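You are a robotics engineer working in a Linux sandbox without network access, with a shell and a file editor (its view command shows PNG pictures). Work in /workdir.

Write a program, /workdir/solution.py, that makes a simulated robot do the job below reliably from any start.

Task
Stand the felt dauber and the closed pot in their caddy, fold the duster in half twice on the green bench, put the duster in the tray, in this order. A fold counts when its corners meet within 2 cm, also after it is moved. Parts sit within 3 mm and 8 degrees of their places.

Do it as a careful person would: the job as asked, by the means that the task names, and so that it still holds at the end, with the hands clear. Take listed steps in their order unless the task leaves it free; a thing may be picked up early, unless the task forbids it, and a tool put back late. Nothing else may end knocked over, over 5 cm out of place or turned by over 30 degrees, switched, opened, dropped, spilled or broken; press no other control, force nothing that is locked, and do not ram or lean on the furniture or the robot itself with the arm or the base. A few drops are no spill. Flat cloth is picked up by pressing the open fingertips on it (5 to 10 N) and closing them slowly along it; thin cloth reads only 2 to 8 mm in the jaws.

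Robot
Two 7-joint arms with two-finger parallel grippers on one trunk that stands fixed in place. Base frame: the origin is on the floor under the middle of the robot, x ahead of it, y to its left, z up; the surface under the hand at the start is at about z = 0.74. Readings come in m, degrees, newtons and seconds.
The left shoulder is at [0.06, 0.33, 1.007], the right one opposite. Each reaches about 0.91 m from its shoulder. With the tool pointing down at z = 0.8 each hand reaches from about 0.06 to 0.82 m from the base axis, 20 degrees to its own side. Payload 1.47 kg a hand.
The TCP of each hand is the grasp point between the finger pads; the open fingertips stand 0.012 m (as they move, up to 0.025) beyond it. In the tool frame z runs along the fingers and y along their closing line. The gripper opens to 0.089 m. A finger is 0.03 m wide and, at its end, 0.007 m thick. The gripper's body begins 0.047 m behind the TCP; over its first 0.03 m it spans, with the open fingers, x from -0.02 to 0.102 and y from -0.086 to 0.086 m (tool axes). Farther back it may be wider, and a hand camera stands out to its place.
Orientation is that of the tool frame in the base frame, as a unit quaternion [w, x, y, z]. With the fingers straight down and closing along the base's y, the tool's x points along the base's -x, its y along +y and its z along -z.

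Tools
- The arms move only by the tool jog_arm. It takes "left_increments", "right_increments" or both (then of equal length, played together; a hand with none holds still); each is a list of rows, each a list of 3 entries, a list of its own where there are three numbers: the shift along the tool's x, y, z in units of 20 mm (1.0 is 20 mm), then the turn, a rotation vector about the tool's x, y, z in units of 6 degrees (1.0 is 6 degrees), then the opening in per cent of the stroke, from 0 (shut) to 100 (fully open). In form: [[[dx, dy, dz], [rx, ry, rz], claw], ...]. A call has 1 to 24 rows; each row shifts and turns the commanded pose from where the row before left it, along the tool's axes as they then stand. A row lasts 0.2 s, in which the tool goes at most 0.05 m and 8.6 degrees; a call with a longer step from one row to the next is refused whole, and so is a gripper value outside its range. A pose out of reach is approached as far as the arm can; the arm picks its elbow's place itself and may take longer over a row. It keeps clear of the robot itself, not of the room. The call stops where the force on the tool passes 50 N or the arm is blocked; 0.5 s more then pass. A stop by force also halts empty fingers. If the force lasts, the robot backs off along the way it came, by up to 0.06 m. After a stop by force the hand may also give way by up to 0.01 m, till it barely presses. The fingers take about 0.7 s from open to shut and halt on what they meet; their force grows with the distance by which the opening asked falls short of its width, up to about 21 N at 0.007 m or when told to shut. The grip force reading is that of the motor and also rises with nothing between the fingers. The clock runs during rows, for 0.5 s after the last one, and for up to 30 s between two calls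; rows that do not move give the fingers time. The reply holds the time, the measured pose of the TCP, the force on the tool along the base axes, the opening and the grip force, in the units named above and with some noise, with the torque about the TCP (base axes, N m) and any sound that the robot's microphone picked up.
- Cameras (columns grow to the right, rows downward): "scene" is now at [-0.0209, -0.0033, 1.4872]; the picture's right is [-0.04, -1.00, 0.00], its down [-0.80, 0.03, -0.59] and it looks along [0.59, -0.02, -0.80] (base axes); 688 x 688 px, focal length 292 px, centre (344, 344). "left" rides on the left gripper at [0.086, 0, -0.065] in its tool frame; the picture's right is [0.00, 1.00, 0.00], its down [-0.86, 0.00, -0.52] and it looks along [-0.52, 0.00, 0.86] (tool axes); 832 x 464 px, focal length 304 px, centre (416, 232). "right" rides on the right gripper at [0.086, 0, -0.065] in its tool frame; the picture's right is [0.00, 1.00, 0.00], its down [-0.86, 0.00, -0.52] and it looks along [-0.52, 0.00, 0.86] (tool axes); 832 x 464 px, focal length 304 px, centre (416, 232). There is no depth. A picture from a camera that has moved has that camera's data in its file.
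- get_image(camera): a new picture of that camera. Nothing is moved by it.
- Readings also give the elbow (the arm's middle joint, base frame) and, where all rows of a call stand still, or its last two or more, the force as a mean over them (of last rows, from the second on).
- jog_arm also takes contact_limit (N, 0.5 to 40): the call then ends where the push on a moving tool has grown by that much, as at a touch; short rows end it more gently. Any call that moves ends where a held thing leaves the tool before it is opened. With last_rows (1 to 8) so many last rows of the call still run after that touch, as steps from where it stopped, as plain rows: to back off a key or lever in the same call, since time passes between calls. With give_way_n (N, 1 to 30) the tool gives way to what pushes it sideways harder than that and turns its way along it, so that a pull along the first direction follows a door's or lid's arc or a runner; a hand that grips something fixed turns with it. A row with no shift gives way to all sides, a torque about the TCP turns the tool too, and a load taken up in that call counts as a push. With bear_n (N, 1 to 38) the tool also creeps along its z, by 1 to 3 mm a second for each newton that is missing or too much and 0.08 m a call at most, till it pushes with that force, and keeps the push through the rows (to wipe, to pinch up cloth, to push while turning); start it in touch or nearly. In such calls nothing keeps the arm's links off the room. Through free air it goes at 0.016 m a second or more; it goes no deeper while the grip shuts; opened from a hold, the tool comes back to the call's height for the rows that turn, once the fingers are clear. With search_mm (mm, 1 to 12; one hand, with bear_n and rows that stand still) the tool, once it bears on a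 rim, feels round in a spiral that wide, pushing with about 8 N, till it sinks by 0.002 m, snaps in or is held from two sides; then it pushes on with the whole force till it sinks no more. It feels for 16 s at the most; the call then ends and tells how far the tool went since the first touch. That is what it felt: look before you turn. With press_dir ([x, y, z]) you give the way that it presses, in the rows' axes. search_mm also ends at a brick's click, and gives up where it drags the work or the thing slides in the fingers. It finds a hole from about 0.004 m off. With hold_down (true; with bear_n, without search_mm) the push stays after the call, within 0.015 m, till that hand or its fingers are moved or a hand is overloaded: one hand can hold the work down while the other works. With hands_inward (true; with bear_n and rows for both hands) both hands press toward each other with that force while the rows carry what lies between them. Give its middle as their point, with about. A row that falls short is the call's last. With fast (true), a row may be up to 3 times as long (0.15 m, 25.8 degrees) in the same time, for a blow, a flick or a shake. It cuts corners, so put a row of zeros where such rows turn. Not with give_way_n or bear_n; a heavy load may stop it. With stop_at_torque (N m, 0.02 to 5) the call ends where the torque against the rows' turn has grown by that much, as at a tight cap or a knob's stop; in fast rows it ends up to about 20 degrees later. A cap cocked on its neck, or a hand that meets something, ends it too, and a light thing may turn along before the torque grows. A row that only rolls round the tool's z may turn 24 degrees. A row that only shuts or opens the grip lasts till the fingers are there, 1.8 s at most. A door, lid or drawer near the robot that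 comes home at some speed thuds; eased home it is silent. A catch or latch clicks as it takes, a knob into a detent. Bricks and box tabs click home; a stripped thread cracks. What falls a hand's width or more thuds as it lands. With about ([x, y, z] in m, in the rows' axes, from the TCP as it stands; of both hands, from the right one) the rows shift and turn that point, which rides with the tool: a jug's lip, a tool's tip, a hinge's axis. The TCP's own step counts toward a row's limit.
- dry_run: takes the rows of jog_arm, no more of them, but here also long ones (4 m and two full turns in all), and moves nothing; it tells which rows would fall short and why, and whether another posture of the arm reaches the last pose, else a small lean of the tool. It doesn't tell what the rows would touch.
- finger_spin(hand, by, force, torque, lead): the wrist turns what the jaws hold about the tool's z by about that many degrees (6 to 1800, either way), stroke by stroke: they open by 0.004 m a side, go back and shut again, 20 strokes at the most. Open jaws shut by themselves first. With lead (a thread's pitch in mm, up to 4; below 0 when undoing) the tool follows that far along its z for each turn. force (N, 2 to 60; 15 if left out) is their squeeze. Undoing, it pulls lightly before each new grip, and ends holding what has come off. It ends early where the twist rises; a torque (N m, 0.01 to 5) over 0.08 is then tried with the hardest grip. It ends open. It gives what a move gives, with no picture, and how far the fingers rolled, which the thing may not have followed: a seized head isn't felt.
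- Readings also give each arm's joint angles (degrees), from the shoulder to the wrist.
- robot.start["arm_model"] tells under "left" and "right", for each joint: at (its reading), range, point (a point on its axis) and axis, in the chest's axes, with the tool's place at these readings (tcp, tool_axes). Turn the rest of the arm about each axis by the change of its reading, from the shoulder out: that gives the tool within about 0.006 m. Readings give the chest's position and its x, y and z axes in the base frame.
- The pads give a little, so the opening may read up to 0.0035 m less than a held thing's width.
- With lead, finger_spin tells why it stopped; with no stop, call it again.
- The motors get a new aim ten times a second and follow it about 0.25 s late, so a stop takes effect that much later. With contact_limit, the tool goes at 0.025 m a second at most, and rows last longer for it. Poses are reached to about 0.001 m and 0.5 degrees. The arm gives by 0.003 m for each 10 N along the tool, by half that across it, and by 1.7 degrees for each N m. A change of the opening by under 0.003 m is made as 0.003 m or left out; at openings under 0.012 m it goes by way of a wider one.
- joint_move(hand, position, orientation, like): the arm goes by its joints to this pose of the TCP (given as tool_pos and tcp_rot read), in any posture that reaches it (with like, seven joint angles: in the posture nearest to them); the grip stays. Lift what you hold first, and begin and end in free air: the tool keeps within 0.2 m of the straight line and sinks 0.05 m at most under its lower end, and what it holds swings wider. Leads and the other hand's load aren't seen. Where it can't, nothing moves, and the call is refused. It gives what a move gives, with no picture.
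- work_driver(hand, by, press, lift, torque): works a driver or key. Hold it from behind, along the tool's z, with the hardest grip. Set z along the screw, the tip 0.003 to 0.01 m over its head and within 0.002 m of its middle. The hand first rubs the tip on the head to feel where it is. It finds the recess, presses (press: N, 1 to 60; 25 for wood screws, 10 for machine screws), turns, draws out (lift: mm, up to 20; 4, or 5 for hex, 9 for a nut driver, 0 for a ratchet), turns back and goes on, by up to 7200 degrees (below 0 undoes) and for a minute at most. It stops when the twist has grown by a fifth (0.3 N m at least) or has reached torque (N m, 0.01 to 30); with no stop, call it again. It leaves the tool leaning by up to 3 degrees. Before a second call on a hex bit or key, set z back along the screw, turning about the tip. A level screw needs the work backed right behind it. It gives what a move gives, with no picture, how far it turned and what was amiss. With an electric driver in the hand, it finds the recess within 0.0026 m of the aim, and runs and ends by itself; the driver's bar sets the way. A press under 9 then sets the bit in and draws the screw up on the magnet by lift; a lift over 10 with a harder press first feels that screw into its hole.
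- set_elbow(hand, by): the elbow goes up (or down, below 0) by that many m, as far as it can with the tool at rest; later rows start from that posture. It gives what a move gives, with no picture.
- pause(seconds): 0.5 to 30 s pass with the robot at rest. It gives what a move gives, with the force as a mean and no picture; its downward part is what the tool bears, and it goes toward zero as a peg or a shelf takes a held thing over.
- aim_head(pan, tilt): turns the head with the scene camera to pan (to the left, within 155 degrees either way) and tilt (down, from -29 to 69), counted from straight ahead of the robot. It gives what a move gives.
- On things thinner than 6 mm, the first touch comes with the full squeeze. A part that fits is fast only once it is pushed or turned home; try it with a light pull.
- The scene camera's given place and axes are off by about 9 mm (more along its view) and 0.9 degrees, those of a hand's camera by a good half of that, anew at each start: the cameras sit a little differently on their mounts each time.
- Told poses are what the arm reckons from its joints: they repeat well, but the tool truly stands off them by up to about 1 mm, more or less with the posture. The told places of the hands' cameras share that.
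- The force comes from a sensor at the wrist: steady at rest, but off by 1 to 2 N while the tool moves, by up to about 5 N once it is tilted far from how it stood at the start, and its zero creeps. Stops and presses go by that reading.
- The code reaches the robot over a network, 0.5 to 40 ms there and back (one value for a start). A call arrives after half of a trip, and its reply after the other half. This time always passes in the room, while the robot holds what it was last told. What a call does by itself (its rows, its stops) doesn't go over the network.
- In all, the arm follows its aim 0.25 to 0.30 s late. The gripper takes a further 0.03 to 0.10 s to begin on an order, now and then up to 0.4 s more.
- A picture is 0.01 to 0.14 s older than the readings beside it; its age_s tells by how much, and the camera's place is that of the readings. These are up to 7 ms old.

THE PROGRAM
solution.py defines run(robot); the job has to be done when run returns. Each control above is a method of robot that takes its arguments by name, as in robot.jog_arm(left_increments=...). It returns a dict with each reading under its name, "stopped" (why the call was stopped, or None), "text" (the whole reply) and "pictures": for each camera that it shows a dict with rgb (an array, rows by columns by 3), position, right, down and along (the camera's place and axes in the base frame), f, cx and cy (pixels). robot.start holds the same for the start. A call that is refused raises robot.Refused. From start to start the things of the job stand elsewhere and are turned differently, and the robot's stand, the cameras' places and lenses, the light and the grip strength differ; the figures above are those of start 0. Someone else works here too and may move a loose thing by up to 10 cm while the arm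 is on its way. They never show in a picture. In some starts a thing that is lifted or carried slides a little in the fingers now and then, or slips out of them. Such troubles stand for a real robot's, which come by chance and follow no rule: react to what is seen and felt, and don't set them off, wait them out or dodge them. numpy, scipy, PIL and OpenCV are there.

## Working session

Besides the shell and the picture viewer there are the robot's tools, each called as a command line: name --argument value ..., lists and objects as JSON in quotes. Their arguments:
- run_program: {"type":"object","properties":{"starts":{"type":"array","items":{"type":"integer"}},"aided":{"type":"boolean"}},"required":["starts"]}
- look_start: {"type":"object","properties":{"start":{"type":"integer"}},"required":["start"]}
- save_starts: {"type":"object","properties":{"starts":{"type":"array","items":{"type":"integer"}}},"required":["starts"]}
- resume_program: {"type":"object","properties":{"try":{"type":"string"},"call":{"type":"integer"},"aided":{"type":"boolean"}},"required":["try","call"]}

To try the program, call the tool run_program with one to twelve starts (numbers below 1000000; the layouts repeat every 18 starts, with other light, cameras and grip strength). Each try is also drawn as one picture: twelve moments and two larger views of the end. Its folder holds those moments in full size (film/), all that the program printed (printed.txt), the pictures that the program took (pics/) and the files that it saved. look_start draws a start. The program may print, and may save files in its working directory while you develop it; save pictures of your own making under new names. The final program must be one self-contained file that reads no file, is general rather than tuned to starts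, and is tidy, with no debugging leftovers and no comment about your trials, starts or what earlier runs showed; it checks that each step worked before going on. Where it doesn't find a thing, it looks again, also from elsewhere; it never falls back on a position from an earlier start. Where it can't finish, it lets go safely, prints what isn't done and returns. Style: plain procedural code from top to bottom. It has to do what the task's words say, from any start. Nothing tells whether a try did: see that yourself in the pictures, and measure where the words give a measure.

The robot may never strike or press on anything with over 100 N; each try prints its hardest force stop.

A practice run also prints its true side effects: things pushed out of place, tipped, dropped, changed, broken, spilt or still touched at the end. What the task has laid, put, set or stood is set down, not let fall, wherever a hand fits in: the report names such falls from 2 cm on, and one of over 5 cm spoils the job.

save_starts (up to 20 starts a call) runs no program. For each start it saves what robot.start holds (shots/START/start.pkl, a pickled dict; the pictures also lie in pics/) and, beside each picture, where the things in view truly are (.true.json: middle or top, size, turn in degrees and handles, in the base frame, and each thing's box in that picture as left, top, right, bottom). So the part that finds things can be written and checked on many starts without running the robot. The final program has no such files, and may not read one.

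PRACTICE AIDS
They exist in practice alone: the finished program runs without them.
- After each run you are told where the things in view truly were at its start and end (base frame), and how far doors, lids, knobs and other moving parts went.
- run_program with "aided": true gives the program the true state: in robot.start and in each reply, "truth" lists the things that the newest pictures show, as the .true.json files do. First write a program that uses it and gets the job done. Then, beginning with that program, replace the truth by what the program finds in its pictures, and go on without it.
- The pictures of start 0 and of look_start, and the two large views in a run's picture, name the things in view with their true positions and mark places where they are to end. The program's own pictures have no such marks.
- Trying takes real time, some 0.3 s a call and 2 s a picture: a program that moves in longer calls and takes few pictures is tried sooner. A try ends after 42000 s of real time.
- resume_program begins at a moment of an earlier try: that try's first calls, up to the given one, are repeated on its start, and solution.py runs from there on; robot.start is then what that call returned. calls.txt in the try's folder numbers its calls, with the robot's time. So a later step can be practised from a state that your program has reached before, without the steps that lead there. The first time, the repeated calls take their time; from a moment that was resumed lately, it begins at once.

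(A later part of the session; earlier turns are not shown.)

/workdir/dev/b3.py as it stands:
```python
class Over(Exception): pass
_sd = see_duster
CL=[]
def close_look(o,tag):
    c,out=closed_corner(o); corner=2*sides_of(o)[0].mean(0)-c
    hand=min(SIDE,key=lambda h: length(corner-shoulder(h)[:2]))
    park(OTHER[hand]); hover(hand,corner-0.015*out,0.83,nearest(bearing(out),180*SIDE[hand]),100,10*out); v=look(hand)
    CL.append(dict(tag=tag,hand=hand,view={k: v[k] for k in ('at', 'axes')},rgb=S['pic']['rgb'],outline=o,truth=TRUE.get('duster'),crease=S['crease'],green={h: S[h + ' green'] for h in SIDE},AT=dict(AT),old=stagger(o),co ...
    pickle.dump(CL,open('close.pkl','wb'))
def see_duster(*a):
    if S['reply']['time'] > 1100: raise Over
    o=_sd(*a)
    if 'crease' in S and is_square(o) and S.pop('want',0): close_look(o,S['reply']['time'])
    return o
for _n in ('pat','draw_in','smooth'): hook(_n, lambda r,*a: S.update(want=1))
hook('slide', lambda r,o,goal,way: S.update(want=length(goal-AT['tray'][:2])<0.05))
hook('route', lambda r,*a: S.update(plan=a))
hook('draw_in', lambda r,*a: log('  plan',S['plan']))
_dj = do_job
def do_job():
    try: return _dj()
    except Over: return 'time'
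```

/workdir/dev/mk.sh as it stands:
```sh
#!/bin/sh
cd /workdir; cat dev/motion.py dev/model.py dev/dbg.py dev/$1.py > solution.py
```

View /workdir/dev/v.jpg

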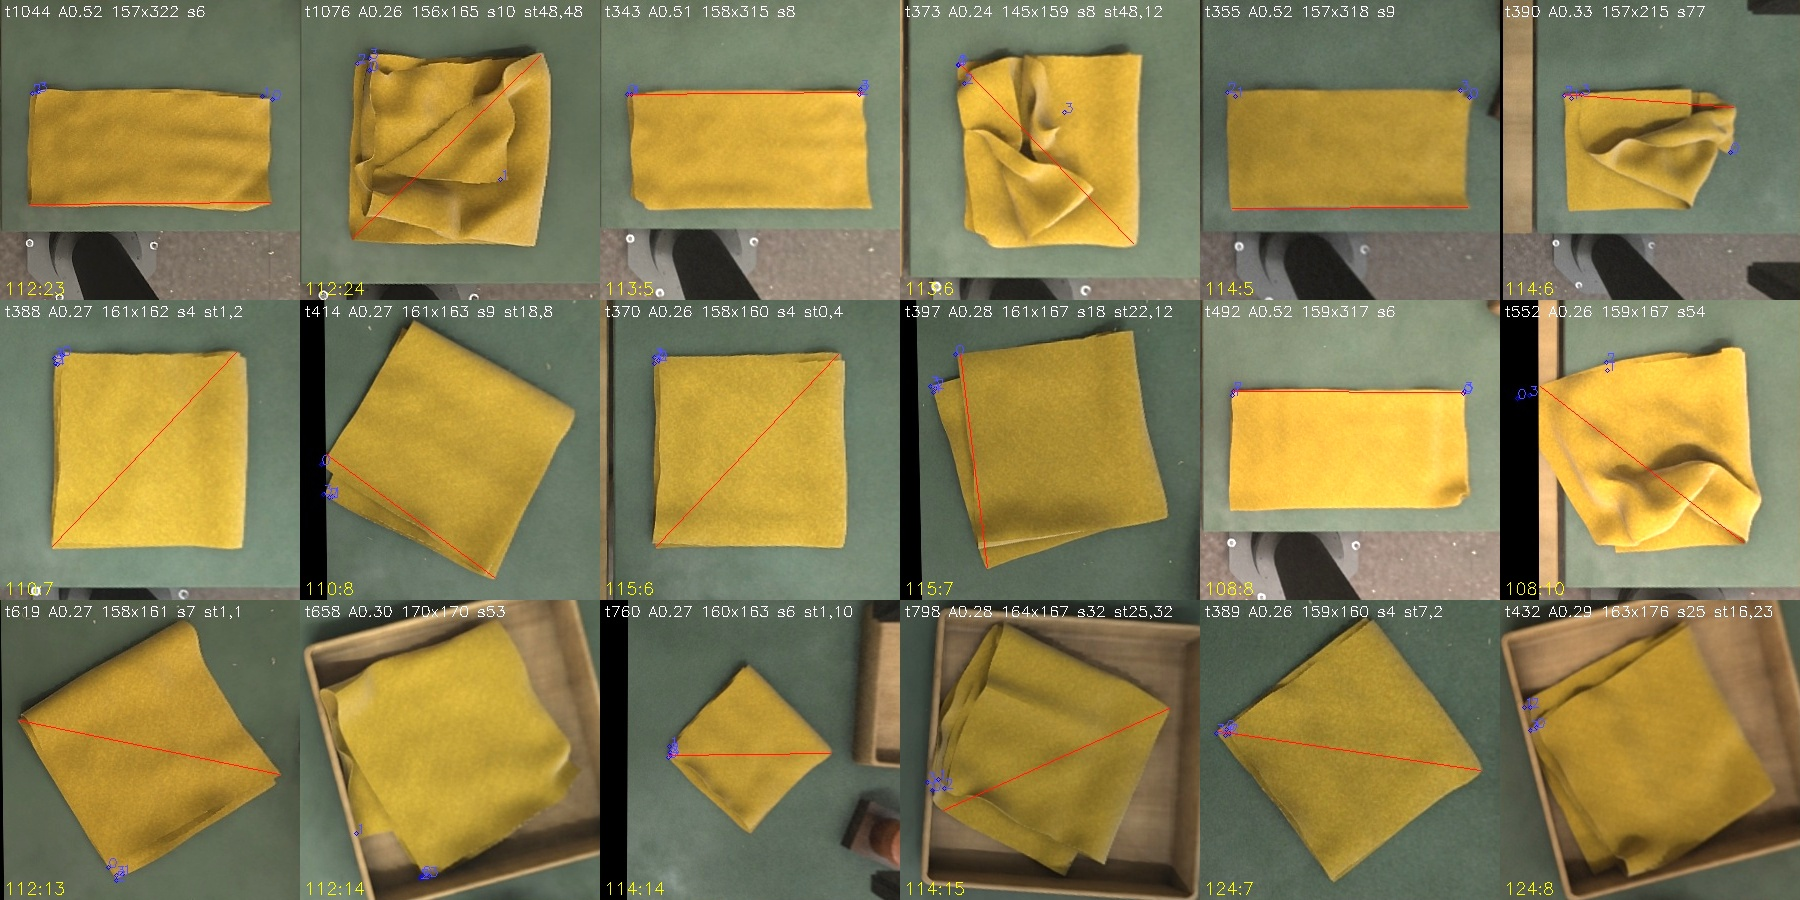

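```bash
cd /workdir/src; wc -l *.py; cat mk.sh; cat d_cloth.py | head -420
```

```text
  213 a_motion.py
  226 b_sight.py
  136 c_parts.py
  573 d_cloth.py
   54 e_main.py
   98 z_dev.py
 1300 total
#!/bin/sh
cd /workdir/src
if [ "$1" = final ]; then cat [a-e]_*.py > ../solution.py; else cat [a-e]_*.py z_*.py $1 > ../solution.py; fi
python3 -m pyflakes ../solution.py 2>/dev/null || python3 -m py_compile ../solution.py


# ---------------------------------------------------------------- seeing the duster

EDGE = 0.31   # the duster's side
BLUR = 0.004  # by how much cloth looks wider than it is


def area(outline):
    return np.sum(outline[:, 0] * np.roll(outline[:, 1], -1) - outline[:, 1] * np.roll(outline[:, 0], -1)) / 2


def cover(outline):
    return area(outline) / EDGE ** 2


def mark_out():
    """Finds the middle of the free patch of bench between its left edge and the rigid things."""
    near, left = S['corner']
    right = others()[:, 1].max() + 0.005
    S['patch'] = np.array([max(near + 0.025, 0.32) + EDGE / 2, min((left + right) / 2, right + 0.19, left - 0.165)])


def trace_duster(view, centre, z):
    """The duster's outline at height z, as points 1 mm apart that run anticlockwise, or None."""
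    colour, grid = chart(view, view['colour'], centre, 0.35, z, 0.001)
    (near, left), x, y = S['corner'], grid[..., 0], grid[..., 1]
    green = (x > near + 0.01) & (y < left - 0.01) & (y > others()[:, 1].max() + 0.01)
    yellow = np.where(green, colour[..., 0] - colour[..., 1] > 0.42, colour[..., 1] < -0.33) & (y < left + 0.06)
    yellow = cv2.morphologyEx(yellow.astype(np.uint8), cv2.MORPH_OPEN, np.ones((3, 3), np.uint8))
    contours = [c for c in cv2.findContours(yellow, cv2.RETR_EXTERNAL, cv2.CHAIN_APPROX_NONE)[0] if cv2.contourArea(c) > 5000]
    if not contours:
        return None
    columns, rows = max(contours, key=cv2.contourArea)[:, 0].T
    points = gaussian_filter1d(grid[rows, columns, :2], 1.5, axis=0, mode='wrap')
    run = np.r_[0, np.cumsum(length(np.diff(points, axis=0)))]
    points = np.stack([np.interp(np.arange(0, run[-1], 0.001), run, axis) for axis in points.T], 1)
    return points if area(points) > 0 else points[::-1]


def see_duster(centre, z=1.12):
    """Looks for the duster, first round centre, till all of it is in view. Its outline, or None."""
    spots = [S['patch'], AT['tray'][:2], AT['caddy'][:2]]
    for _ in range(5):
        hand = 'left' if centre[1] > S['patch'][1] - 0.15 else 'right'
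        park(OTHER[hand])
        hover(hand, centre + [0, 0.4 * (z - 0.895)], z, 180 * SIDE[hand] + 90, 100)
        view = S['view'] = look(hand)
        outline = trace_duster(view, centre, BENCH + 0.002)
        if outline is None:
            centre, spots, z = spots[0], spots[1:] + spots[:1], 1.12
            continue
        rows = project(view, np.c_[outline, np.full(len(outline), BENCH)])[:, 1]
        if 3 < rows.min() and rows.max() < 320:
            break
        centre, z = (outline.min(0) + outline.max(0)) / 2 + [0, 0.03 if rows.min() <= 3 else -0.03], 1.12
    return outline


def vertices(outline):
    """The outline's sharp points: their numbers, the angles there and the directions that halve them."""
    ahead, behind = (bearing((np.roll(outline, k, 0) - outline).T) for k in (-25, 25))
    angle = (behind - ahead) % 360
    sharp = np.flatnonzero((angle == minimum_filter1d(angle, 41, mode='wrap')) & (angle < 150))
    return [(i, angle[i], heading(ahead[i] + angle[i] / 2)) for i in sharp]


def cramped(spot):
    return length(others()[:, :2] - spot).min() < 0.035


def by_hand(a, b):
    """Two spots in the order left hand, right hand."""
    return (a, b) if heading(60) @ (a - b) > 0 else (b, a)


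def strain(hand, spot, line=None):
    """By how many degrees the hand has to lean to reach a spot on the bench."""
    return length(leaned(hand, pose_of(hand, spot, BENCH + TIP, 0, (0, 0)), line)[4:6])


def best_edge(outline, inward=None):
    """The two vertices, in anticlockwise order, that look most like the ends of one of the duster's edges, or None.

    If a direction is given, the duster has to lie on that side of the edge.
    """
    choices = [(12, None)]
    points = [v for v in vertices(outline) if not cramped(outline[v[0]] + 0.03 * v[2])]
    for a in points:
        for b in points:
            ends, chord = outline[[a[0], b[0]]], outline[b[0]] - outline[a[0]]
            if 0.17 < length(chord) < EDGE + 0.05 and (inward is None or left_of(unit(chord)) @ inward > 0.8):
                between = np.roll(outline, -a[0], 0)[:(b[0] - a[0]) % len(outline)]
                bulge = abs((between - ends[0]) @ left_of(unit(chord))).max()
                flaw = abs(length(chord) - EDGE) / 0.03 + (abs(a[1] - 92) + abs(b[1] - 92)) / 30 + bulge / 0.02
                flaw += sum(map(strain, SIDE, by_hand(*ends))) / 8 - 0.7 * left_of(unit(chord)) @ S['hem']
                flaw += 1.5 * sum(length(ends - tried).max() < 0.04 for tried in S['in vain'])
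                choices.append((flaw, (a, b)))
    return min(choices, key=lambda choice: choice[0])[1]


def sides_of(outline):
    """The middles of the four sides of a duster that lies as a rectangle, anticlockwise, and how far its outline strays from them."""
    box = cv2.boxPoints(cv2.minAreaRect((outline * 1000).astype(np.float32))).astype(float) / 1000
    box = box if area(box) > 0 else box[::-1]
    middles, stray = [], 0
    for a, b in zip(box, np.roll(box, -1, 0)):
        along, inward = (outline - (a + b) / 2) @ unit(b - a), (outline - a) @ left_of(unit(b - a))
        side = (abs(along) < length(b - a) / 2 - 0.02) & (inward < np.ptp(inward) / 2)
        middles.append((a + b) / 2 + np.median(inward[side]) * left_of(unit(b - a)))
        stray = max(stray, np.ptp(inward[side]))
    return np.array(middles), stray


def side_facing(outline, way):
    """The middle of the side that faces this way, and the direction from there into the duster."""
    middles = sides_of(outline)[0]
    side = np.argmax(middles @ way)
    return middles[side], unit(middles[side - 2] - middles[side])


def lies_as(outline, long, short, slack):
    """True if the outline is a rectangle of about these measures."""
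    middles, stray = sides_of(outline)
    measures = np.sort(length(middles[:2] - middles[2:])) - BLUR
    return stray < 2 * slack and (abs(measures - [short, long]) < slack).all()


def is_square(outline):
    """True if the duster lies folded twice, even if its layers have shifted."""
    return outline is not None and lies_as(outline, EDGE / 2 + 0.012, EDGE / 2, 0.018)


def stagger(outline):
    """How far the top layer's edges show inside the outline at the open corner: at the side opposite the last crease and at the other."""
    sides = [side_facing(outline, way) for way in (-S['crease'], left_of(S['crease']))]
    corner = sides[0][0] + sides[1][0] - sides_of(outline)[0].mean(0)
    depth, run = np.meshgrid(np.arange(0, 0.05, 0.0005), np.arange(0, 0.03, 0.001), indexing='ij')
    light, found = S['view']['colour'] @ np.float32([0.5, 0, 1]), []
    for (_, inward), (_, along) in (sides, sides[::-1]):
        step = 0
        for slant in np.linspace(-0.25, 0.25, 11):
            spots = corner + (depth + slant * run)[..., None] * inward + (run + 0.006)[..., None] * along
            pixels = project(S['view'], np.dstack([spots, np.full(depth.shape, BENCH + 0.008)]))
            patch = cv2.remap(light.astype(np.float32), pixels.astype(np.float32), None, cv2.INTER_LINEAR)
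            step = np.maximum(step, np.median(gaussian_filter1d(patch, 1, 0, 1) - gaussian_filter1d(patch, 8, 0, 1), 1))
        edges = np.flatnonzero((step > 0.0075) & (-step == minimum_filter1d(-step, 13)))
        found.append(depth[edges.max(initial=0), 0])
    return np.array(found)


# ---------------------------------------------------------------- touching the duster

def has_cloth(hand):
    return 0.0008 <= width(hand) < 0.03


def share(gap):
    return gap / STROKE * 100


def tips_at(hand, spot, height, lean=(0, 0), yaw=None, grip=None):
    """The pose that has the shut fingertips at this height over a spot."""
    pose = pose_of(hand, spot, BENCH + height + TIP, yaw, lean, grip)
    pose[:3] = np.r_[spot, BENCH + height] - TIP * frame(leaned(hand, pose))[:, 2]
    return leaned(hand, pose)


def straddle(hand, spot, along, gap):
    """Brings the fingers over a spot, level with each other and a gap apart along a direction."""
    park(OTHER[hand])
    yaw = nearest(bearing(along) + 90, 180 * SIDE[hand], 180)
    return hover(hand, spot, 0.85, yaw, share(gap), leaned(hand, pose_of(hand, spot, 0.86, yaw, (0, 0)), left_of(along))[4:6])


def touch(hands):
    """Lowers the fingertips till they touch. Gives the loads that were felt just before."""
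    travel({hand: [pose_of(hand, z=BENCH + 0.055)] for hand in hands}, rest=2)
    idle = [load(hand) for hand in hands]
    for hand in hands:
        move(hand, z=BENCH + 0.008, step=0.005, contact_limit=3)
    return idle


def pinch(hands, force=8):
    """Presses the open fingertips on the cloth and closes them along it, again where they stay empty. True if each hand has it."""
    start = {hand: pose_of(hand, z=BENCH + 0.055) for hand in hands}
    for _ in range(2):
        travel({hand: [pose_of(hand, z=BENCH + 0.055), start[hand]] for hand in hands})
        touch(hands)
        play({hand: [pose_of(hand, grip=AIM[hand][6] * part) for part in np.r_[1, 1, 1, np.linspace(1, 0, 8), 0, 0]] for hand in hands}, bear_n=force)
        hands = [hand for hand in hands if not has_cloth(hand)]
        if not hands:
            return True
        force = 10
    return False


def pinch_edge(hand, edge, inward, depth, most):
    """Pins all layers with one finger and pushes their edge up to it with the other.

    A bunch thicker than most lies crosswise and is gripped anew. Gives its first thickness, or None if the hand is empty.
    """
    span, tilt = depth + 0.007, 1.5
    if not straddle(hand, edge + inward * (depth - span / 2), inward, span):
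        return None
    roll = AIM[hand][4:6].copy()
    move(hand, lean=roll + tilt * inward)
    idle = touch([hand])[0]
    for _ in range(3):
        play({hand: [pose_of(hand, lean=roll + tilt * inward)] * 5}, bear_n=10)
        force, torque = load(hand) - idle
        uneven = -(torque[:2] @ left_of(inward) + 0.02 * force[:2] @ inward) / max(force[2], 5) / (span + 0.007) - 0.05
        if abs(uneven) < 0.15:
            break
        tilt += 1.6 * np.clip(uneven, -0.5, 0.5)
    pinned = AIM[hand][:2] + inward * span / 2

    def drawn_to(gaps):
        return {hand: [pose_of(hand, pinned - inward * gap / 2, lean=roll + tilt * span / max(gap, 0.02) * inward, grip=share(gap)) for gap in gaps]}

    play(drawn_to(np.r_[np.linspace(span, 0, 9)[1:], 0, 0]), bear_n=10)
    thickness = width(hand)
    for force in (4, 3):
        if width(hand) > most:
            play(drawn_to([0.02, 0.02]), bear_n=10)
            play(drawn_to([0.012, 0.006, 0, 0, 0]), bear_n=force)
    return thickness if has_cloth(hand) else release([hand])


def release(hands, opening=30):
    """Opens the fingers where they are and lifts them clear."""
    travel({hand: [pose_of(hand, grip=opening)] for hand in hands}, rest=1)
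    for hand in hands:
        rise(hand, 0.86)


def drape(hand, end, way):
    """Lowers cloth that hangs from one hand along a slope, so that it trails behind the hand, and lets go."""
    steps = ((-0.2, AIM[hand][2]), (-0.12, min(AIM[hand][2], 0.92)), (0, BENCH + 0.035))
    for _ in range(2):
        if travel({hand: [leaned(hand, pose_of(hand, end + s * way, z, lean=(0, 0))) for s, z in steps]}, 0.025) or not has_cloth(hand):
            break
    release([hand])
    S['hem'] = np.zeros(2)


def abandon():
    """After a grip is lost: lays down on the patch what a hand still holds."""
    keeper = next((hand for hand in SIDE if has_cloth(hand) and AIM[hand][2] > 0.8), None)
    release([hand for hand in SIDE if hand != keeper])
    if keeper:
        park(OTHER[keeper])
        drape(keeper, S['patch'] - [0.11, 0], heading(180))


def pair_turn():
    return nearest(bearing(AIM['left'] - AIM['right']), 60)


def hover_pair(a, b, opening):
    """Brings the hands over two spots, with their fingers closing across the line between them. True if they got there."""
    a, b = by_hand(a, b)
    turn, leans = nearest(bearing(a - b), 60), []
    for hand, spot in zip(SIDE, (a, b)):
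        lean = leaned(hand, pose_of(hand, spot, 0.85, 0, (0, 0)), heading(turn))[4:6]
        leans.append(lean if length(lean) < 20 else (0, 0))
    return (hover('left', a, 0.85, turn + 180, opening, leans[0]) and hover('right', b - [0, 0.15], 0.85, turn - 180, opening)
            and hover('right', b, 0.85, AIM['right'][3], lean=leans[1]))


def carry_pair(steps, span=None, step=0.025, lean=(0, 0), **options):
    """Moves both hands as one through steps of (middle, z, turn, opening); a z of None keeps the height. True if they got through."""
    span, now = span or length((AIM['left'] - AIM['right'])[:2]), pair_turn()
    return travel({hand: [leaned(hand, pose_of(hand, middle + side * span / 2 * heading(turn), z, AIM[hand][3] + turn - now, lean, grip))
                          for middle, z, turn, grip in steps] for hand, side in SIDE.items()}, step, **options)


def lift_pair(first, spot, z):
    """Lifts the cloth to the first height, then on to z over a spot, with the hands side by side."""
    middle, turn = (AIM['left'] + AIM['right'])[:2] / 2, pair_turn()
    steps = [(middle + t * (spot - middle), first + (z - first) * min(1.5 * t, 1), turn + t * (90 - turn), 0) for t in np.linspace(0, 1, 7)]
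    return carry_pair(steps + steps[-1:] * 3) and all(map(has_cloth, SIDE))


def stretch():
    """Draws the hands apart till the cloth between them is taut. The span to go on with, or None if a hand has lost it."""
    travel({hand: [pose_of(hand, (AIM[hand][0], S['patch'][1] + side * 0.2))] for hand, side in SIDE.items()}, 0.005, contact_limit=2.5)
    return length((pos('left') - pos('right'))[:2]) - 0.007 if all(map(has_cloth, SIDE)) else None


# ---------------------------------------------------------------- spreading the duster

def shake_out(outline):
    """Lifts the duster by a single layer, so that it falls open, and lays it on the patch."""
    points = sorted(vertices(outline), key=lambda v: v[1])
    spots = [outline[i] + (0.03 if angle < 70 else 0.055) * halving for i, angle, halving in points]
    spots = sorted([spot for spot in spots if not cramped(spot)] or [outline.mean(0)],
                   key=lambda spot: sum(length(spot - tried).min() < 0.03 for tried in S['in vain']))[:3]
    for spot in spots:
        S['in vain'].append(np.array([spot]))
        hand = min(SIDE, key=lambda hand: length(spot - shoulder(hand)[:2]))
        if straddle(hand, spot, left_of(unit(spot - shoulder(hand)[:2])), 0.04) and pinch([hand], 6) and (width(hand) < 0.005 or spot is spots[-1]):
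            rise(hand, 1.15)
            return drape(hand, S['patch'] - [0.11, 0], heading(180))
        release([hand])


def spread(outline, a, b, top_only):
    """Takes the duster by two vertices, stretches it in the air and draws it down on the patch, with the same face up.

    The edge that was held lands pointing forward, and the fingers open while they press on it, which undoes their pleat.
    """
    inward = left_of(unit(outline[b[0]] - outline[a[0]]))
    deep, opening, force = (0.013, 45, 6) if top_only else (0.005, 55, 8) if cover(outline) < 0.5 else (0.026, 45, 8)
    if not (hover_pair(*[outline[i] + 0.029 * halving + deep * inward for i, _, halving in (a, b)], opening) and pinch(SIDE, force)):
        return release(SIDE)
    way = heading(0 if inward @ left_of(heading(pair_turn())) > 0 else 180)
    end = np.array([0.615 if way[0] > 0 else np.clip(S['corner'][0] + 0.15, 0.44, 0.48), S['patch'][1]])
    span = lift_pair(0.82, end - 0.26 * way, 1.06) and stretch()
    slope, landing = ([(end + s * way, z, 90, 0) for s, z in steps] for steps in (
        ((-0.27, 1.04), (-0.24, 0.99), (-0.12, 0.895)), ((-0.01, 0.815), (0.008, 0.81), (0, 0.774))))
    if not (span and carry_pair(slope, span) and carry_pair(landing, span, 0.018, 25 * way)):
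        return abandon()
    carry_pair([(end + 0.01 * way, 0.769, 90, 0)], span, 0.018)
    carry_pair([(end + 0.01 * way, None, 90, 0)] * 6, span, bear_n=8)
    gaps = np.r_[0, 0, np.linspace(0, 0.07, 14), 0.07]
    carry_pair([(end + (0.01 + gap / 2) * way, None, 90, share(gap)) for gap in gaps], span, bear_n=8)
    release(SIDE, share(gaps[-1]))
    S['hem'] = way


def tug(outline, way):
    """Slides the duster by the very edge that faces this way, which draws out pleats, and a hem under the opposite edge."""
    middle, inward = side_facing(outline, way)
    along, depth = (outline - middle) @ left_of(inward), (outline - middle) @ inward
    spots = [middle + aside * left_of(inward) + (0.005 + depth[(abs(along - aside) < 0.012) & (depth < 0.1)].max(initial=-0.02)) * inward
             for aside in (-0.1, 0.1)]
    middle = np.mean(spots, 0)
    end = np.array([np.clip(middle[0] + 0.13 * way[0], max(S['corner'][0] + 0.015, 0.3), 0.76), S['patch'][1]])
    if (end - middle) @ way > 0.02 and hover_pair(*spots, 0):
        touch(SIDE)
        carry_pair([(middle, None, pair_turn(), 0)] * 2 + [(end, None, 90, 0)], step=0.018, bear_n=3)
        release(SIDE, 0)


# ---------------------------------------------------------------- folding the duster

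def fold_sheet(outline):
    """Lifts the flat duster along a middle line, so that the halves hang together, and lays it down as a strip."""
    middles = sides_of(outline)[0]
    lines = [by_hand(a + 0.018 * unit(b - a), b + 0.018 * unit(a - b)) for a, b in zip(middles[:2], middles[2:])]
    line = min(lines, key=lambda ends: sum(map(strain, SIDE, ends)) - 6 * abs(unit(ends[0] - ends[1])[0]))
    if not (hover_pair(*line, 50) and pinch(SIDE)):
        return release(SIDE)
    way = heading(180)
    end = S['patch'] + 0.14 * way
    span = lift_pair(0.925, end - 0.28 * way, 0.925) and stretch()
    slope = ((-0.27, 0.905), (-0.17, 0.88), (-0.12, 0.85), (-0.06, 0.8), (-0.02, 0.775), (0, 0.772))
    if not (span and carry_pair([(end + s * way, z, 90, 0) for s, z in slope], span, 0.02)):
        return abandon()
    for _ in range(2):
        if carry_pair([(end + s * way, z, 90, 20) for s, z in ((0, 0.772), (0, 0.776), (0.04, 0.782), (0.04, 0.86))], step=0.02):
            break
    S['hem'] = np.zeros(2)


def fold_strip(outline):
    """Takes both layers at the strip's right end and carries them over in an arc to its left end."""
    middles = sides_of(outline)[0]
    start, goal = sorted(middles[np.argmax(length(middles[:2] - middles[2:]))::2], key=lambda middle: middle[1])
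    way, depth = unit(goal - start), 0.042
    S['crease'] = -way
    thickness = pinch_edge('left', start, way, depth, 0.0078)
    if not thickness:
        return
    doubled = 0.0055 < thickness < 0.0078
    radius = (length(goal - start) - (0.004 if doubled else 0.013)) / 2 - depth
    way = unit(way - 0.018 * left_of(way))
    arc = [(radius * (1 - np.cos(a)), radius * np.sin(a), np.interp(a, [1.05, 2.6], [0, 30]), 0) for a in np.radians(np.r_[15:151:15, 162, 172])]
    off = [(2 * radius, 0.014, 30, 25)] * 3 + [(2 * radius + 0.025, 0.053, 30, 25), (2 * radius + 0.025, 0.078, 0, 25)]
    arc, off = ([tips_at('left', start + (depth + s) * way, height + 0.002, -lean * way, grip=grip) for s, height, lean, grip in steps] for steps in (arc, off))
    if travel({'left': arc}, 0.02) and not travel({'left': off}, 0.02):
        travel({'left': off[2:]}, 0.02)
    release(['left'])


def pat(outline):
    """Brushes the open side of the folded duster, which the grip has bent up, outward and presses it down."""
    edge, inward = side_facing(outline, -S['crease'])
    for aside in (0, 0.055):
        spot = edge + aside * left_of(inward)
        if straddle('left', spot + 0.075 * inward, left_of(inward), 0):
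            travel({'left': [tips_at('left', spot + s * inward, height) for s, height in ((0.075, 0.018), (0.02, 0.012))]}, 0.015)
            move('left', z=BENCH + 0.008, step=0.005, contact_limit=3)
            play({'left': [AIM['left']] * 6}, bear_n=15)
    rise('left', 0.86)


def is_neat(outline):
    return is_square(outline) and length(stagger(outline)) < 0.026


def is_flat(outline):
    """True if the duster lies open, with none of its corners turned in."""
    if cover(outline) < 0.975 or not lies_as(outline, EDGE, EDGE, 0.011):
        return False
    inward = side_facing(outline, heading(0))[1]
    return min(np.ptp(outline @ unit(inward + side * left_of(inward))) for side in (1, -1)) > EDGE * 2 ** 0.5 - 0.019


def lay_flat(outline):
    """Works on the duster till it lies flat and open. Its outline, or None."""
    S['hem'], S['in vain'], tugs, fails = np.zeros(2), [], 0, 0
    for _ in range(60):
        if outline is None or is_flat(outline):
            return outline
        before, edge = outline, best_edge(outline)
        if tugs and cover(outline) > (0.74 if tugs == 3 else 0.84):
            tug(outline, S['hem'] if tugs % 2 else -S['hem'])
```

```bash
cd /workdir/src; sed -n 421,600p d_cloth.py; cat e_main.py; cat z_dev.py; cat ../dev/b3.py
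```

```text
            outline, tugs = see_duster(S['patch']), tugs - 1
        elif edge and fails < 3 and from_tray(outline) > 0.14:
            spread(outline, *edge, top_only=fails > 0 and cover(outline) < 0.6)
            outline, tugs = see_duster(S['patch']), 3 * S['hem'].any()
            if outline is not None:
                fails = fails + 1 if cover(outline) < min(cover(before) + 0.1, 0.74) else 0
                if length(outline.mean(0) - before.mean(0)) < 0.02:
                    S['in vain'].append(before[[edge[0][0], edge[1][0]]])
        else:
            shake_out(outline)
            outline, tugs, fails = see_duster(S['patch']), 0, 0
    return None


def fold_duster():
    """Spreads the duster and folds it twice, starting over where a step has gone wrong. Its outline when folded, or None."""
    outline = see_duster(S['patch'])
    for _ in range(8):
        outline = lay_flat(outline)
        if outline is None:
            break
        fold_sheet(outline)
        outline = see_duster(S['patch'])
        for _ in range(2):
            if outline is not None and lies_as(outline, EDGE, EDGE / 2, 0.008):
                fold_strip(outline)
                outline = see_duster(S['patch'] + [-0.06, 0.08], 0.97)
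                if is_square(outline):
                    pat(outline)
                    outline = see_duster(outline.mean(0), 0.97)
                    if is_neat(outline):
                        return outline
    return None


# ---------------------------------------------------------------- the duster into the tray

def route(side, turn):
    """A way into the tray for the folded duster, closed corner first: the places of its middle and the directions of its diagonal.

    It follows one of the tray's diagonals, but starts out turned by so many degrees from it.
    """
    ways = heading(nearest(AT['tray'][3], -90, 90) + side * (45 - np.linspace(turn, min(turn, 12), 9))).T
    left_to_go = np.interp(turn, (0, 20), (0.29, 0.268)) / 8 * (np.cumsum(ways[::-1], 0)[::-1] - ways[-1])
    return AT['tray'][:2] - left_to_go + 0.035 * (ways - ways[-1]), ways


def toil(plan):
    """How poor a route is: for its turn, for being hard to reach and for passing close to the caddy."""
    middles, ways = route(*plan)
    flanks = np.vstack([middles + aside * left_of(ways.T).T for aside in (-0.112, -0.08, 0.08, 0.112)])
    room = min(length(flanks - AT[name][:2]).min() for name in ('lid', 'dauber'))
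    grips = middles + 0.062 * ways
    leans = [strain('right', grips[0], left_of(ways[0])) - 18, strain('right', grips[3]) - 27, min(strain(hand, middles[0]) for hand in SIDE) - 16]
    return plan[1] + 8 * np.maximum(leans, 0).sum() + 4000 * max(0.035 - room, 0)


def slide(outline, goal, way):
    """Slides the folded duster to a goal under the fingertips, turning its last crease to face this way."""
    middle, turn = sides_of(outline)[0].mean(0), nearest(bearing(way) - bearing(-side_facing(outline, S['crease'])[1]), 0)
    hand = min(SIDE, key=lambda hand: strain(hand, middle) + strain(hand, goal))
    if straddle(hand, middle, heading(bearing(goal - shoulder(hand)[:2]) + 90 - turn), 0.05):
        touch([hand])
        travel({hand: [AIM[hand]] * 2 + [leaned(hand, pose_of(hand, goal, yaw=AIM[hand][3] + turn, lean=(0, 0)))]}, 0.018, bear_n=5)
        S['crease'] = way
    rise(hand, 0.86)


def closed_corner(outline):
    """The corner where the two creases meet, and the direction in which it points."""
    outward = -unit(side_facing(outline, S['crease'])[1] + side_facing(outline, -left_of(S['crease']))[1])
    middle = sides_of(outline)[0].mean(0)
    return middle + outward * ((outline - middle) @ outward).max(), outward


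def draw_in(outline, middles, ways):
    """Takes the folded duster by its closed corner, where all layers hang together, and draws it low over the rim."""
    corner, outward = closed_corner(outline)
    if not pinch_edge('right', corner, -outward, 0.05, 0.02):
        return
    fading = np.linspace(1, 0, len(ways))
    spots = middles + 0.068 * ways
    spots += fading[:, None] * (AIM['right'][:2] - spots[0])
    yaws = AIM['right'][3] + nearest(bearing(ways.T) - bearing(outward), 0)
    yaws += fading * (AIM['right'][3] - yaws[0])
    heights = np.interp(length(spots - spots[-1]), [0, 0.04, 0.1], [0.022, 0.045, 0.06])
    travel({'right': [tips_at('right', spots[0], 0.02)] + [tips_at('right', spot, height, yaw=yaw) for spot, height, yaw in zip(spots, heights, yaws)]}, 0.015)
    if length(AIM['right'][:2] - spots[-1]) < 0.02:
        for s, height in ((0.008, 0.022), (0.01, 0.036), (0.035, 0.045)):
            travel({'right': [tips_at('right', spots[-1] + s * ways[-1], height, grip=40)]}, 0.015, rest=2)
    release(['right'], 40)
    S['crease'] = heading(bearing(ways[-1]) + 45)


def smooth(outline, crease, other):
    """Pins a crease with one finger and strokes the top layer out with the other, on the half that is far from the other crease."""
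    edge, inward = side_facing(outline, crease)
    pinned = edge + 0.015 * inward - 0.03 * other
    back = np.clip((edge - AT['tray'][:2]) @ inward + 0.085, 0, 0.015)
    if straddle('right', pinned + 0.009 * inward, inward, 0.058):
        travel({'right': [pose_of('right', z=BENCH + 0.06), pose_of('right', pinned + 0.029 * inward, BENCH + 0.035)]}, 0.012)
        move('right', z=BENCH + 0.008, step=0.005, contact_limit=3)
        play({'right': [AIM['right']] * 3}, bear_n=10)
        play({'right': [pose_of('right', pinned + (0.029 + part * (0.012 - back)) * inward, grip=share(0.058 + part * 0.024))
                        for part in np.r_[np.linspace(0, 1, 6), 1]]}, bear_n=10)
    rise('right', 0.86)


def from_tray(outline):
    """How far the duster reaches from the tray's middle toward any of its walls."""
    return abs((outline - AT['tray'][:2]) @ heading(AT['tray'][3] + np.array([0, 90]))).max()


def see_both(centre):
    """Looks at the duster and finds the tray anew. The duster's outline, or None."""
    outline = see_duster(centre, 0.97)
    tray = find(S['view'], 'tray', AT['tray'], 0.05)
    if tray is None:
        survey(['tray'])
    else:
        AT['tray'] = tray
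    return outline


def lay_in_tray(outline):
    """Brings the folded duster into the tray. True if it is seen to lie there with its corners together."""
    plan = min(((side, turn) for turn in range(0, 81, 4) for side in (-1, 1)), key=toil)
    for _ in range(10):
        if outline is None or not 0.2 < cover(outline) < 0.33:
            return False
        middles, ways = route(*plan)
        middle, outward = sides_of(outline)[0].mean(0), closed_corner(outline)[1]
        if from_tray(outline) < 0.1:
            break
        if length(middle - middles[-1]) < 0.045:
            slide(outline, middles[-1], heading(nearest(AT['tray'][3], bearing(S['crease']), 90)))
            outline = see_both(middles[-1])
        elif length(middle - middles[-1]) < 0.2 or length(middle - middles[0]) < 0.012 and outward @ ways[0] > 0.99:
            draw_in(outline, middles, ways)
            outline = see_both(middles[-1])
        else:
            slide(outline, middles[0], heading(bearing(ways[0]) + 45))
            outline = see_both(middles[0])
    creases = [S['crease'], -left_of(S['crease'])]
    for strokes in range(4):
        if not is_square(outline) or from_tray(outline) > 0.115:
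            return False
        if strokes == 3 or length(stagger(outline)) < 0.016:
            break
        worse = np.argmax(stagger(outline))
        smooth(outline, creases[worse], creases[1 - worse])
        outline = see_both(AT['tray'][:2])
    return length(stagger(outline)) < 0.022


# ---------------------------------------------------------------- the job

def begin(robot):
    S.update(robot=robot, reply=robot.start, model=robot.start['arm_model'], chest=np.array(robot.start['chest position']))
    AT.clear()
    for hand, side in SIDE.items():
        picture = robot.start['pictures'][hand]['rgb']
        S[hand + ' mount'], S[hand + ' green'] = find_mount(picture), bench_colour(picture)
        yaw = bearing(pos(hand) - shoulder(hand)) + side * (robot.start[hand + '_joint angles'][6] + 170)
        AIM[hand] = np.array([0, 0, 0, yaw, 0, 0, 100.])
        AIM[hand] = measured(hand)


def do_job():
    """Does the steps in their order. Gives what is not done, or None."""
    hover('left', (0.42, 0.42), 1.08, 270)
    S['corner'] = find_bench(look('left'))
    if not survey(['caddy', 'dauber', 'pot', 'lid', 'tray']):
        return 'nothing is put away, since the caddy, the tray or one of the parts was not found'
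    for name in ('dauber', 'pot', 'lid'):
        if not stow(name):
            return f'the {name} is not in its place, and the steps after that are left'
    for _ in range(4):
        survey(['tray'])
        mark_out()
        outline = fold_duster()
        if outline is None:
            return 'the duster is not folded and not in the tray'
        if lay_in_tray(outline):
            return next((f'the {name} has left its place' for name in ('dauber', 'lid') if not stow(name)), None)
    return 'the duster does not lie folded in the tray'


def set_down(hand):
    """Lowers what the hand still holds till it bears, and lets go."""
    AIM[hand] = measured(hand)
    if 0.0008 < width(hand) < 0.06 and S['reply'][hand + '_grip_force'] > 3:
        move(hand, z=BENCH + TIP + 0.005, grip=0, step=0.005, contact_limit=4)
    release([hand], 100)


def run(robot):
    begin(robot)
    try:
        left_over = do_job()
    except robot.Refused as refusal:
        left_over = f'the job was broken off, since the robot refused a move ({refusal})'
        for hand in SIDE:
            set_down(hand)
    for hand in SIDE:
        park(hand)
    print(f'Not done: {left_over}.' if left_over else 'Done.')


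# ================= development hooks
import functools, builtins, traceback, time
LOG = open('log.txt', 'w')
def log(*a): builtins.print('t%.0f' % S['reply']['time'] if 'reply' in S else '', *a, file=LOG, flush=True)
TN = {'dauber': 'felt dauber', 'lying dauber': 'felt dauber', 'pot': 'turned pot', 'lid': 'turned lid'}
TRUE = {}
def _upd(r):
    t = r.get('truth')
    if isinstance(t, dict): t = t.get('things', t)
    for x in t or []: TRUE[x['name']] = x
def mm(v): return '(' + ' '.join('%.0f' % (1000 * x) for x in v) + ')'
def tpos(name):
    t = TRUE.get(TN.get(name, name))
    return None if t is None else np.array((t.get('centre') or t['top'])[:2])
def tstate(name):
    t = TRUE.get(TN.get(name, name))
    return '' if t is None or 'foot_top_z' not in t else '%s foot %.1f tilt %s' % (mm(t['centre'][:2]), t['foot_top_z'][0] * 1000, t['tilt'])
def gaps():
    t = TRUE.get('duster')
    if t is None: return ''
    C = np.array(t['own_corners']); d = lambda i, j: np.linalg.norm(C[i] - C[j]) * 1000
    g = sorted([d(0, 1), d(2, 3), d(0, 3), d(1, 2), d(0, 2), d(1, 3)])
    return 'gap %s top %.0f ' % ('%.0f' % g[-1] if g[-1] < 100 else '%.0f,%.0f' % tuple(g[:2]), t['top_z'] * 1000 - 740) + ''.join(mm(c - [0, 0, 0.74]) for c in C)
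class Spy:
    def __init__(self, r): self.r = r; self.start = r.start; self.Refused = r.Refused; _upd(r.start)
    def __getattr__(self, k):
        f = getattr(self.r, k)
        def g(**kw):
            try: r = f(**kw)
            except self.Refused as e: log('  REFUSED', k, str(e)[:150]); raise
            _upd(r)
            if kw.get('bear_n') == 10 and len(kw.get('left_increments') or kw['right_increments']) == 10: S['wlog'] = min(r['left_grip_width'], r['right_grip_width'])
            if k == 'get_image': S['pic'] = r['pictures'][kw['camera']]
            if r.get('stopped') and 'as much as was asked' not in r['stopped']: log('  STOP', k, r['stopped'][:160])
            if 'out of reach' in r.get('text', ''): log('  SHORT', [l[-90:] for l in r['text'].split('\n') if 'out of reach' in l][:1], {h: AIM[h].round(2).tolist() for h in SIDE if h + '_increments' in kw})
            if 'search_mm' in kw: log('  SEARCH from', [mm(pos(h)) for h in SIDE if h + '_increments' in kw])
            return r
        return g
def hook(name, after):
    if name not in globals(): return
    f = globals()[name]
    @functools.wraps(f)
    def g(*a, **k):
        r = f(*a, **k)
        try: after(r, *a, **k)
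        except Exception: log('hook', name, traceback.format_exc()[-300:])
        return r
    globals()[name] = g
def _find(r, view, name, *a, **k):
    t = tpos(name)
    log(' find', name, None if r is None else '%s %.0f sc%.2f err%s' % (mm(r[:2]), r[3], match(view, name, r), mm(r[:2] - t) if t is not None else ''), tstate(name) if r is None or (t is not None and length(r[:2] - t) > 0.004) else '')
hook('find', _find)
hook('swing', lambda r, h, p: r or log('  NOSWING', h, p.round(2).tolist()))
for _n in ('pick', 'carry', 'insert', 'seated'):
    hook(_n, lambda r, h, name, *a, _n=_n: log(_n, h, name, r, mm(pos(h)), 'w%.1f' % (width(h) * 1000), 'F', np.round(S['reply'][h + '_force']).tolist(), tstate(name)))
hook('stow', lambda r, name: log('STOW', name, r))
hook('find_bench', lambda r, v: log('bench', mm(r), mm(np.array(TRUE['green bench']['top'][:2]) + [-0.34, 0.64]) if 'green bench' in TRUE else ''))
import pickle
DBG = []; DATA = []
def tile(im, tag):
    cv2.putText(im, str(tag), (4, 16), 0, 0.5, (255, 255, 255), 1)
    DBG.append(im)
    r = DBG + [np.zeros_like(im)] * (-len(DBG) % 6)
    cv2.imwrite('dbg.jpg', np.vstack([np.hstack(r[k:k + 6]) for k in range(0, len(r), 6)]))
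def _trace(r, view, centre, z):
    if r is None: return log(' trace None')
    c = (r.min(0) + r.max(0)) / 2; half = 0.2 if np.ptp(r, axis=0).max() > 0.22 else 0.125; cell = half / 150
    im = np.ascontiguousarray(chart(view, S['pic']['rgb'], c, half, z, cell)[0][:300, :300][::-1, ::-1, ::-1])
    px = lambda p: tuple(int(round(v)) for v in (299 - (p[:2] - c + half) / cell)[::-1])
    t = TRUE.get('duster')
    for k, q in enumerate(np.array(t['own_corners']) if t else []):
        cv2.circle(im, px(q), 2, (255, 0, 0), 1); cv2.putText(im, str(k), px(q), 0, 0.45, (255, 60, 60), 1)
    S.setdefault('in vain', []); S.setdefault('hem', np.zeros(2)); e = best_edge(r)
    if e: cv2.line(im, px(r[e[0][0]]), px(r[e[1][0]]), (0, 0, 255), 1)
    m, stray = sides_of(r)
    txt = 'A%.2f %.0fx%.0f s%.0f' % (area(r) / EDGE ** 2, *(1000 * np.sort(length(m[:2] - m[2:]))), 1000 * stray)
    if 'crease' in S and is_square(r): txt += ' st%.0f,%.0f' % tuple(1000 * stagger(r))
    tile(im, 't%.0f ' % S['reply']['time'] + txt); log('T', txt, gaps() if area(r) < 0.06 and stray < 0.04 else '')
    DATA.append(dict(view={k: view[k] for k in ('at', 'axes')}, rgb=S['pic']['rgb'], outline=r, truth=t, time=S['reply']['time'], green={h: S[h + ' green'] for h in SIDE}, AT=dict(AT), corner=S['corner'], AIM=dict(AIM), S={k: v for k, v in S.items() if k not in ('robot', 'reply', 'pic', 'view')}))
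    pickle.dump(DATA, open('data.pkl', 'wb'))
hook('trace_duster', _trace)
def state(): return ' | '.join('%s w%.1f' % (mm(pos(h)), width(h) * 1000) for h in SIDE)
hook('pinch_edge', lambda r, h, *a: log(' pinch_edge', bool(r), 'd%.0f w%.1f>%.1f' % (1000 * a[2], 1000 * S.get('wlog', 0), 1000 * width(h)), gaps().split(' top')[0]))
hook('pinch', lambda r, hands, *a: (r and len(hands) == 2) or log(' pinch', r, [round(1000 * width(h), 1) for h in hands]))
for _n in ('lift_pair', 'hover_pair', 'straddle', 'abandon', 'drape'):
    hook(_n, lambda r, *a, _n=_n, **k: r or log(' ' + _n, r, state()))
def mark(tag): log('   ', tag, gaps().split('top')[-1])
hook('stretch', lambda r: log('  span', r and round(r * 1000), [round(width(h) * 1000, 1) for h in SIDE]))
for _n in ('spread', 'tug', 'shake_out', 'fold_sheet', 'fold_strip', 'pat', 'slide', 'draw_in', 'smooth', 'lay_in_tray', 'do_job'):
    hook(_n, lambda r, *a, _n=_n, **k: log(_n.upper(), '' if r is None else r, gaps().split(' top')[0] if _n == 'pat' else ''))
hook('drag', lambda r, *a: log('DRAG'))
hook('mark_out', lambda r: log('patch', mm(S['patch']), mm(S['corner'])))
_run = run
def run(robot):
    try: _run(Spy(robot))
    except Exception: log(traceback.format_exc()); raise
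_sd = see_duster
CL=[]
def close_look(o,tag):
    c,out=closed_corner(o); corner=2*sides_of(o)[0].mean(0)-c
    hand=min(SIDE,key=lambda h: length(corner-shoulder(h)[:2]))
    park(OTHER[hand]); hover(hand,corner-0.015*out,0.83,nearest(bearing(out),180*SIDE[hand]),100,10*out); v=look(hand)
    CL.append(dict(tag=tag,hand=hand,view={k: v[k] for k in ('at', 'axes')},rgb=S['pic']['rgb'],outline=o,truth=TRUE.get('duster'),crease=S['crease'],green={h: S[h + ' green'] for h in SIDE},AT=dict(AT),old=stagger(o),corner=S['corner']))
    pickle.dump(CL,open('close.pkl','wb'))
def see_duster(*a):
    if S['reply']['time'] > 1100: raise Over
    o=_sd(*a)
    if 'crease' in S and is_square(o) and S.pop('want',0): close_look(o,S['reply']['time'])
    return o
for _n in ('pat','draw_in','smooth'): hook(_n, lambda r,*a: S.update(want=1))
hook('slide', lambda r,o,goal,way: S.update(want=length(goal-AT['tray'][:2])<0.05))
hook('route', lambda r,*a: S.update(plan=a))
hook('draw_in', lambda r,*a: log('  plan',S['plan']))
_dj = do_job
def do_job():
    try: return _dj()
    except Over: return 'time'
```

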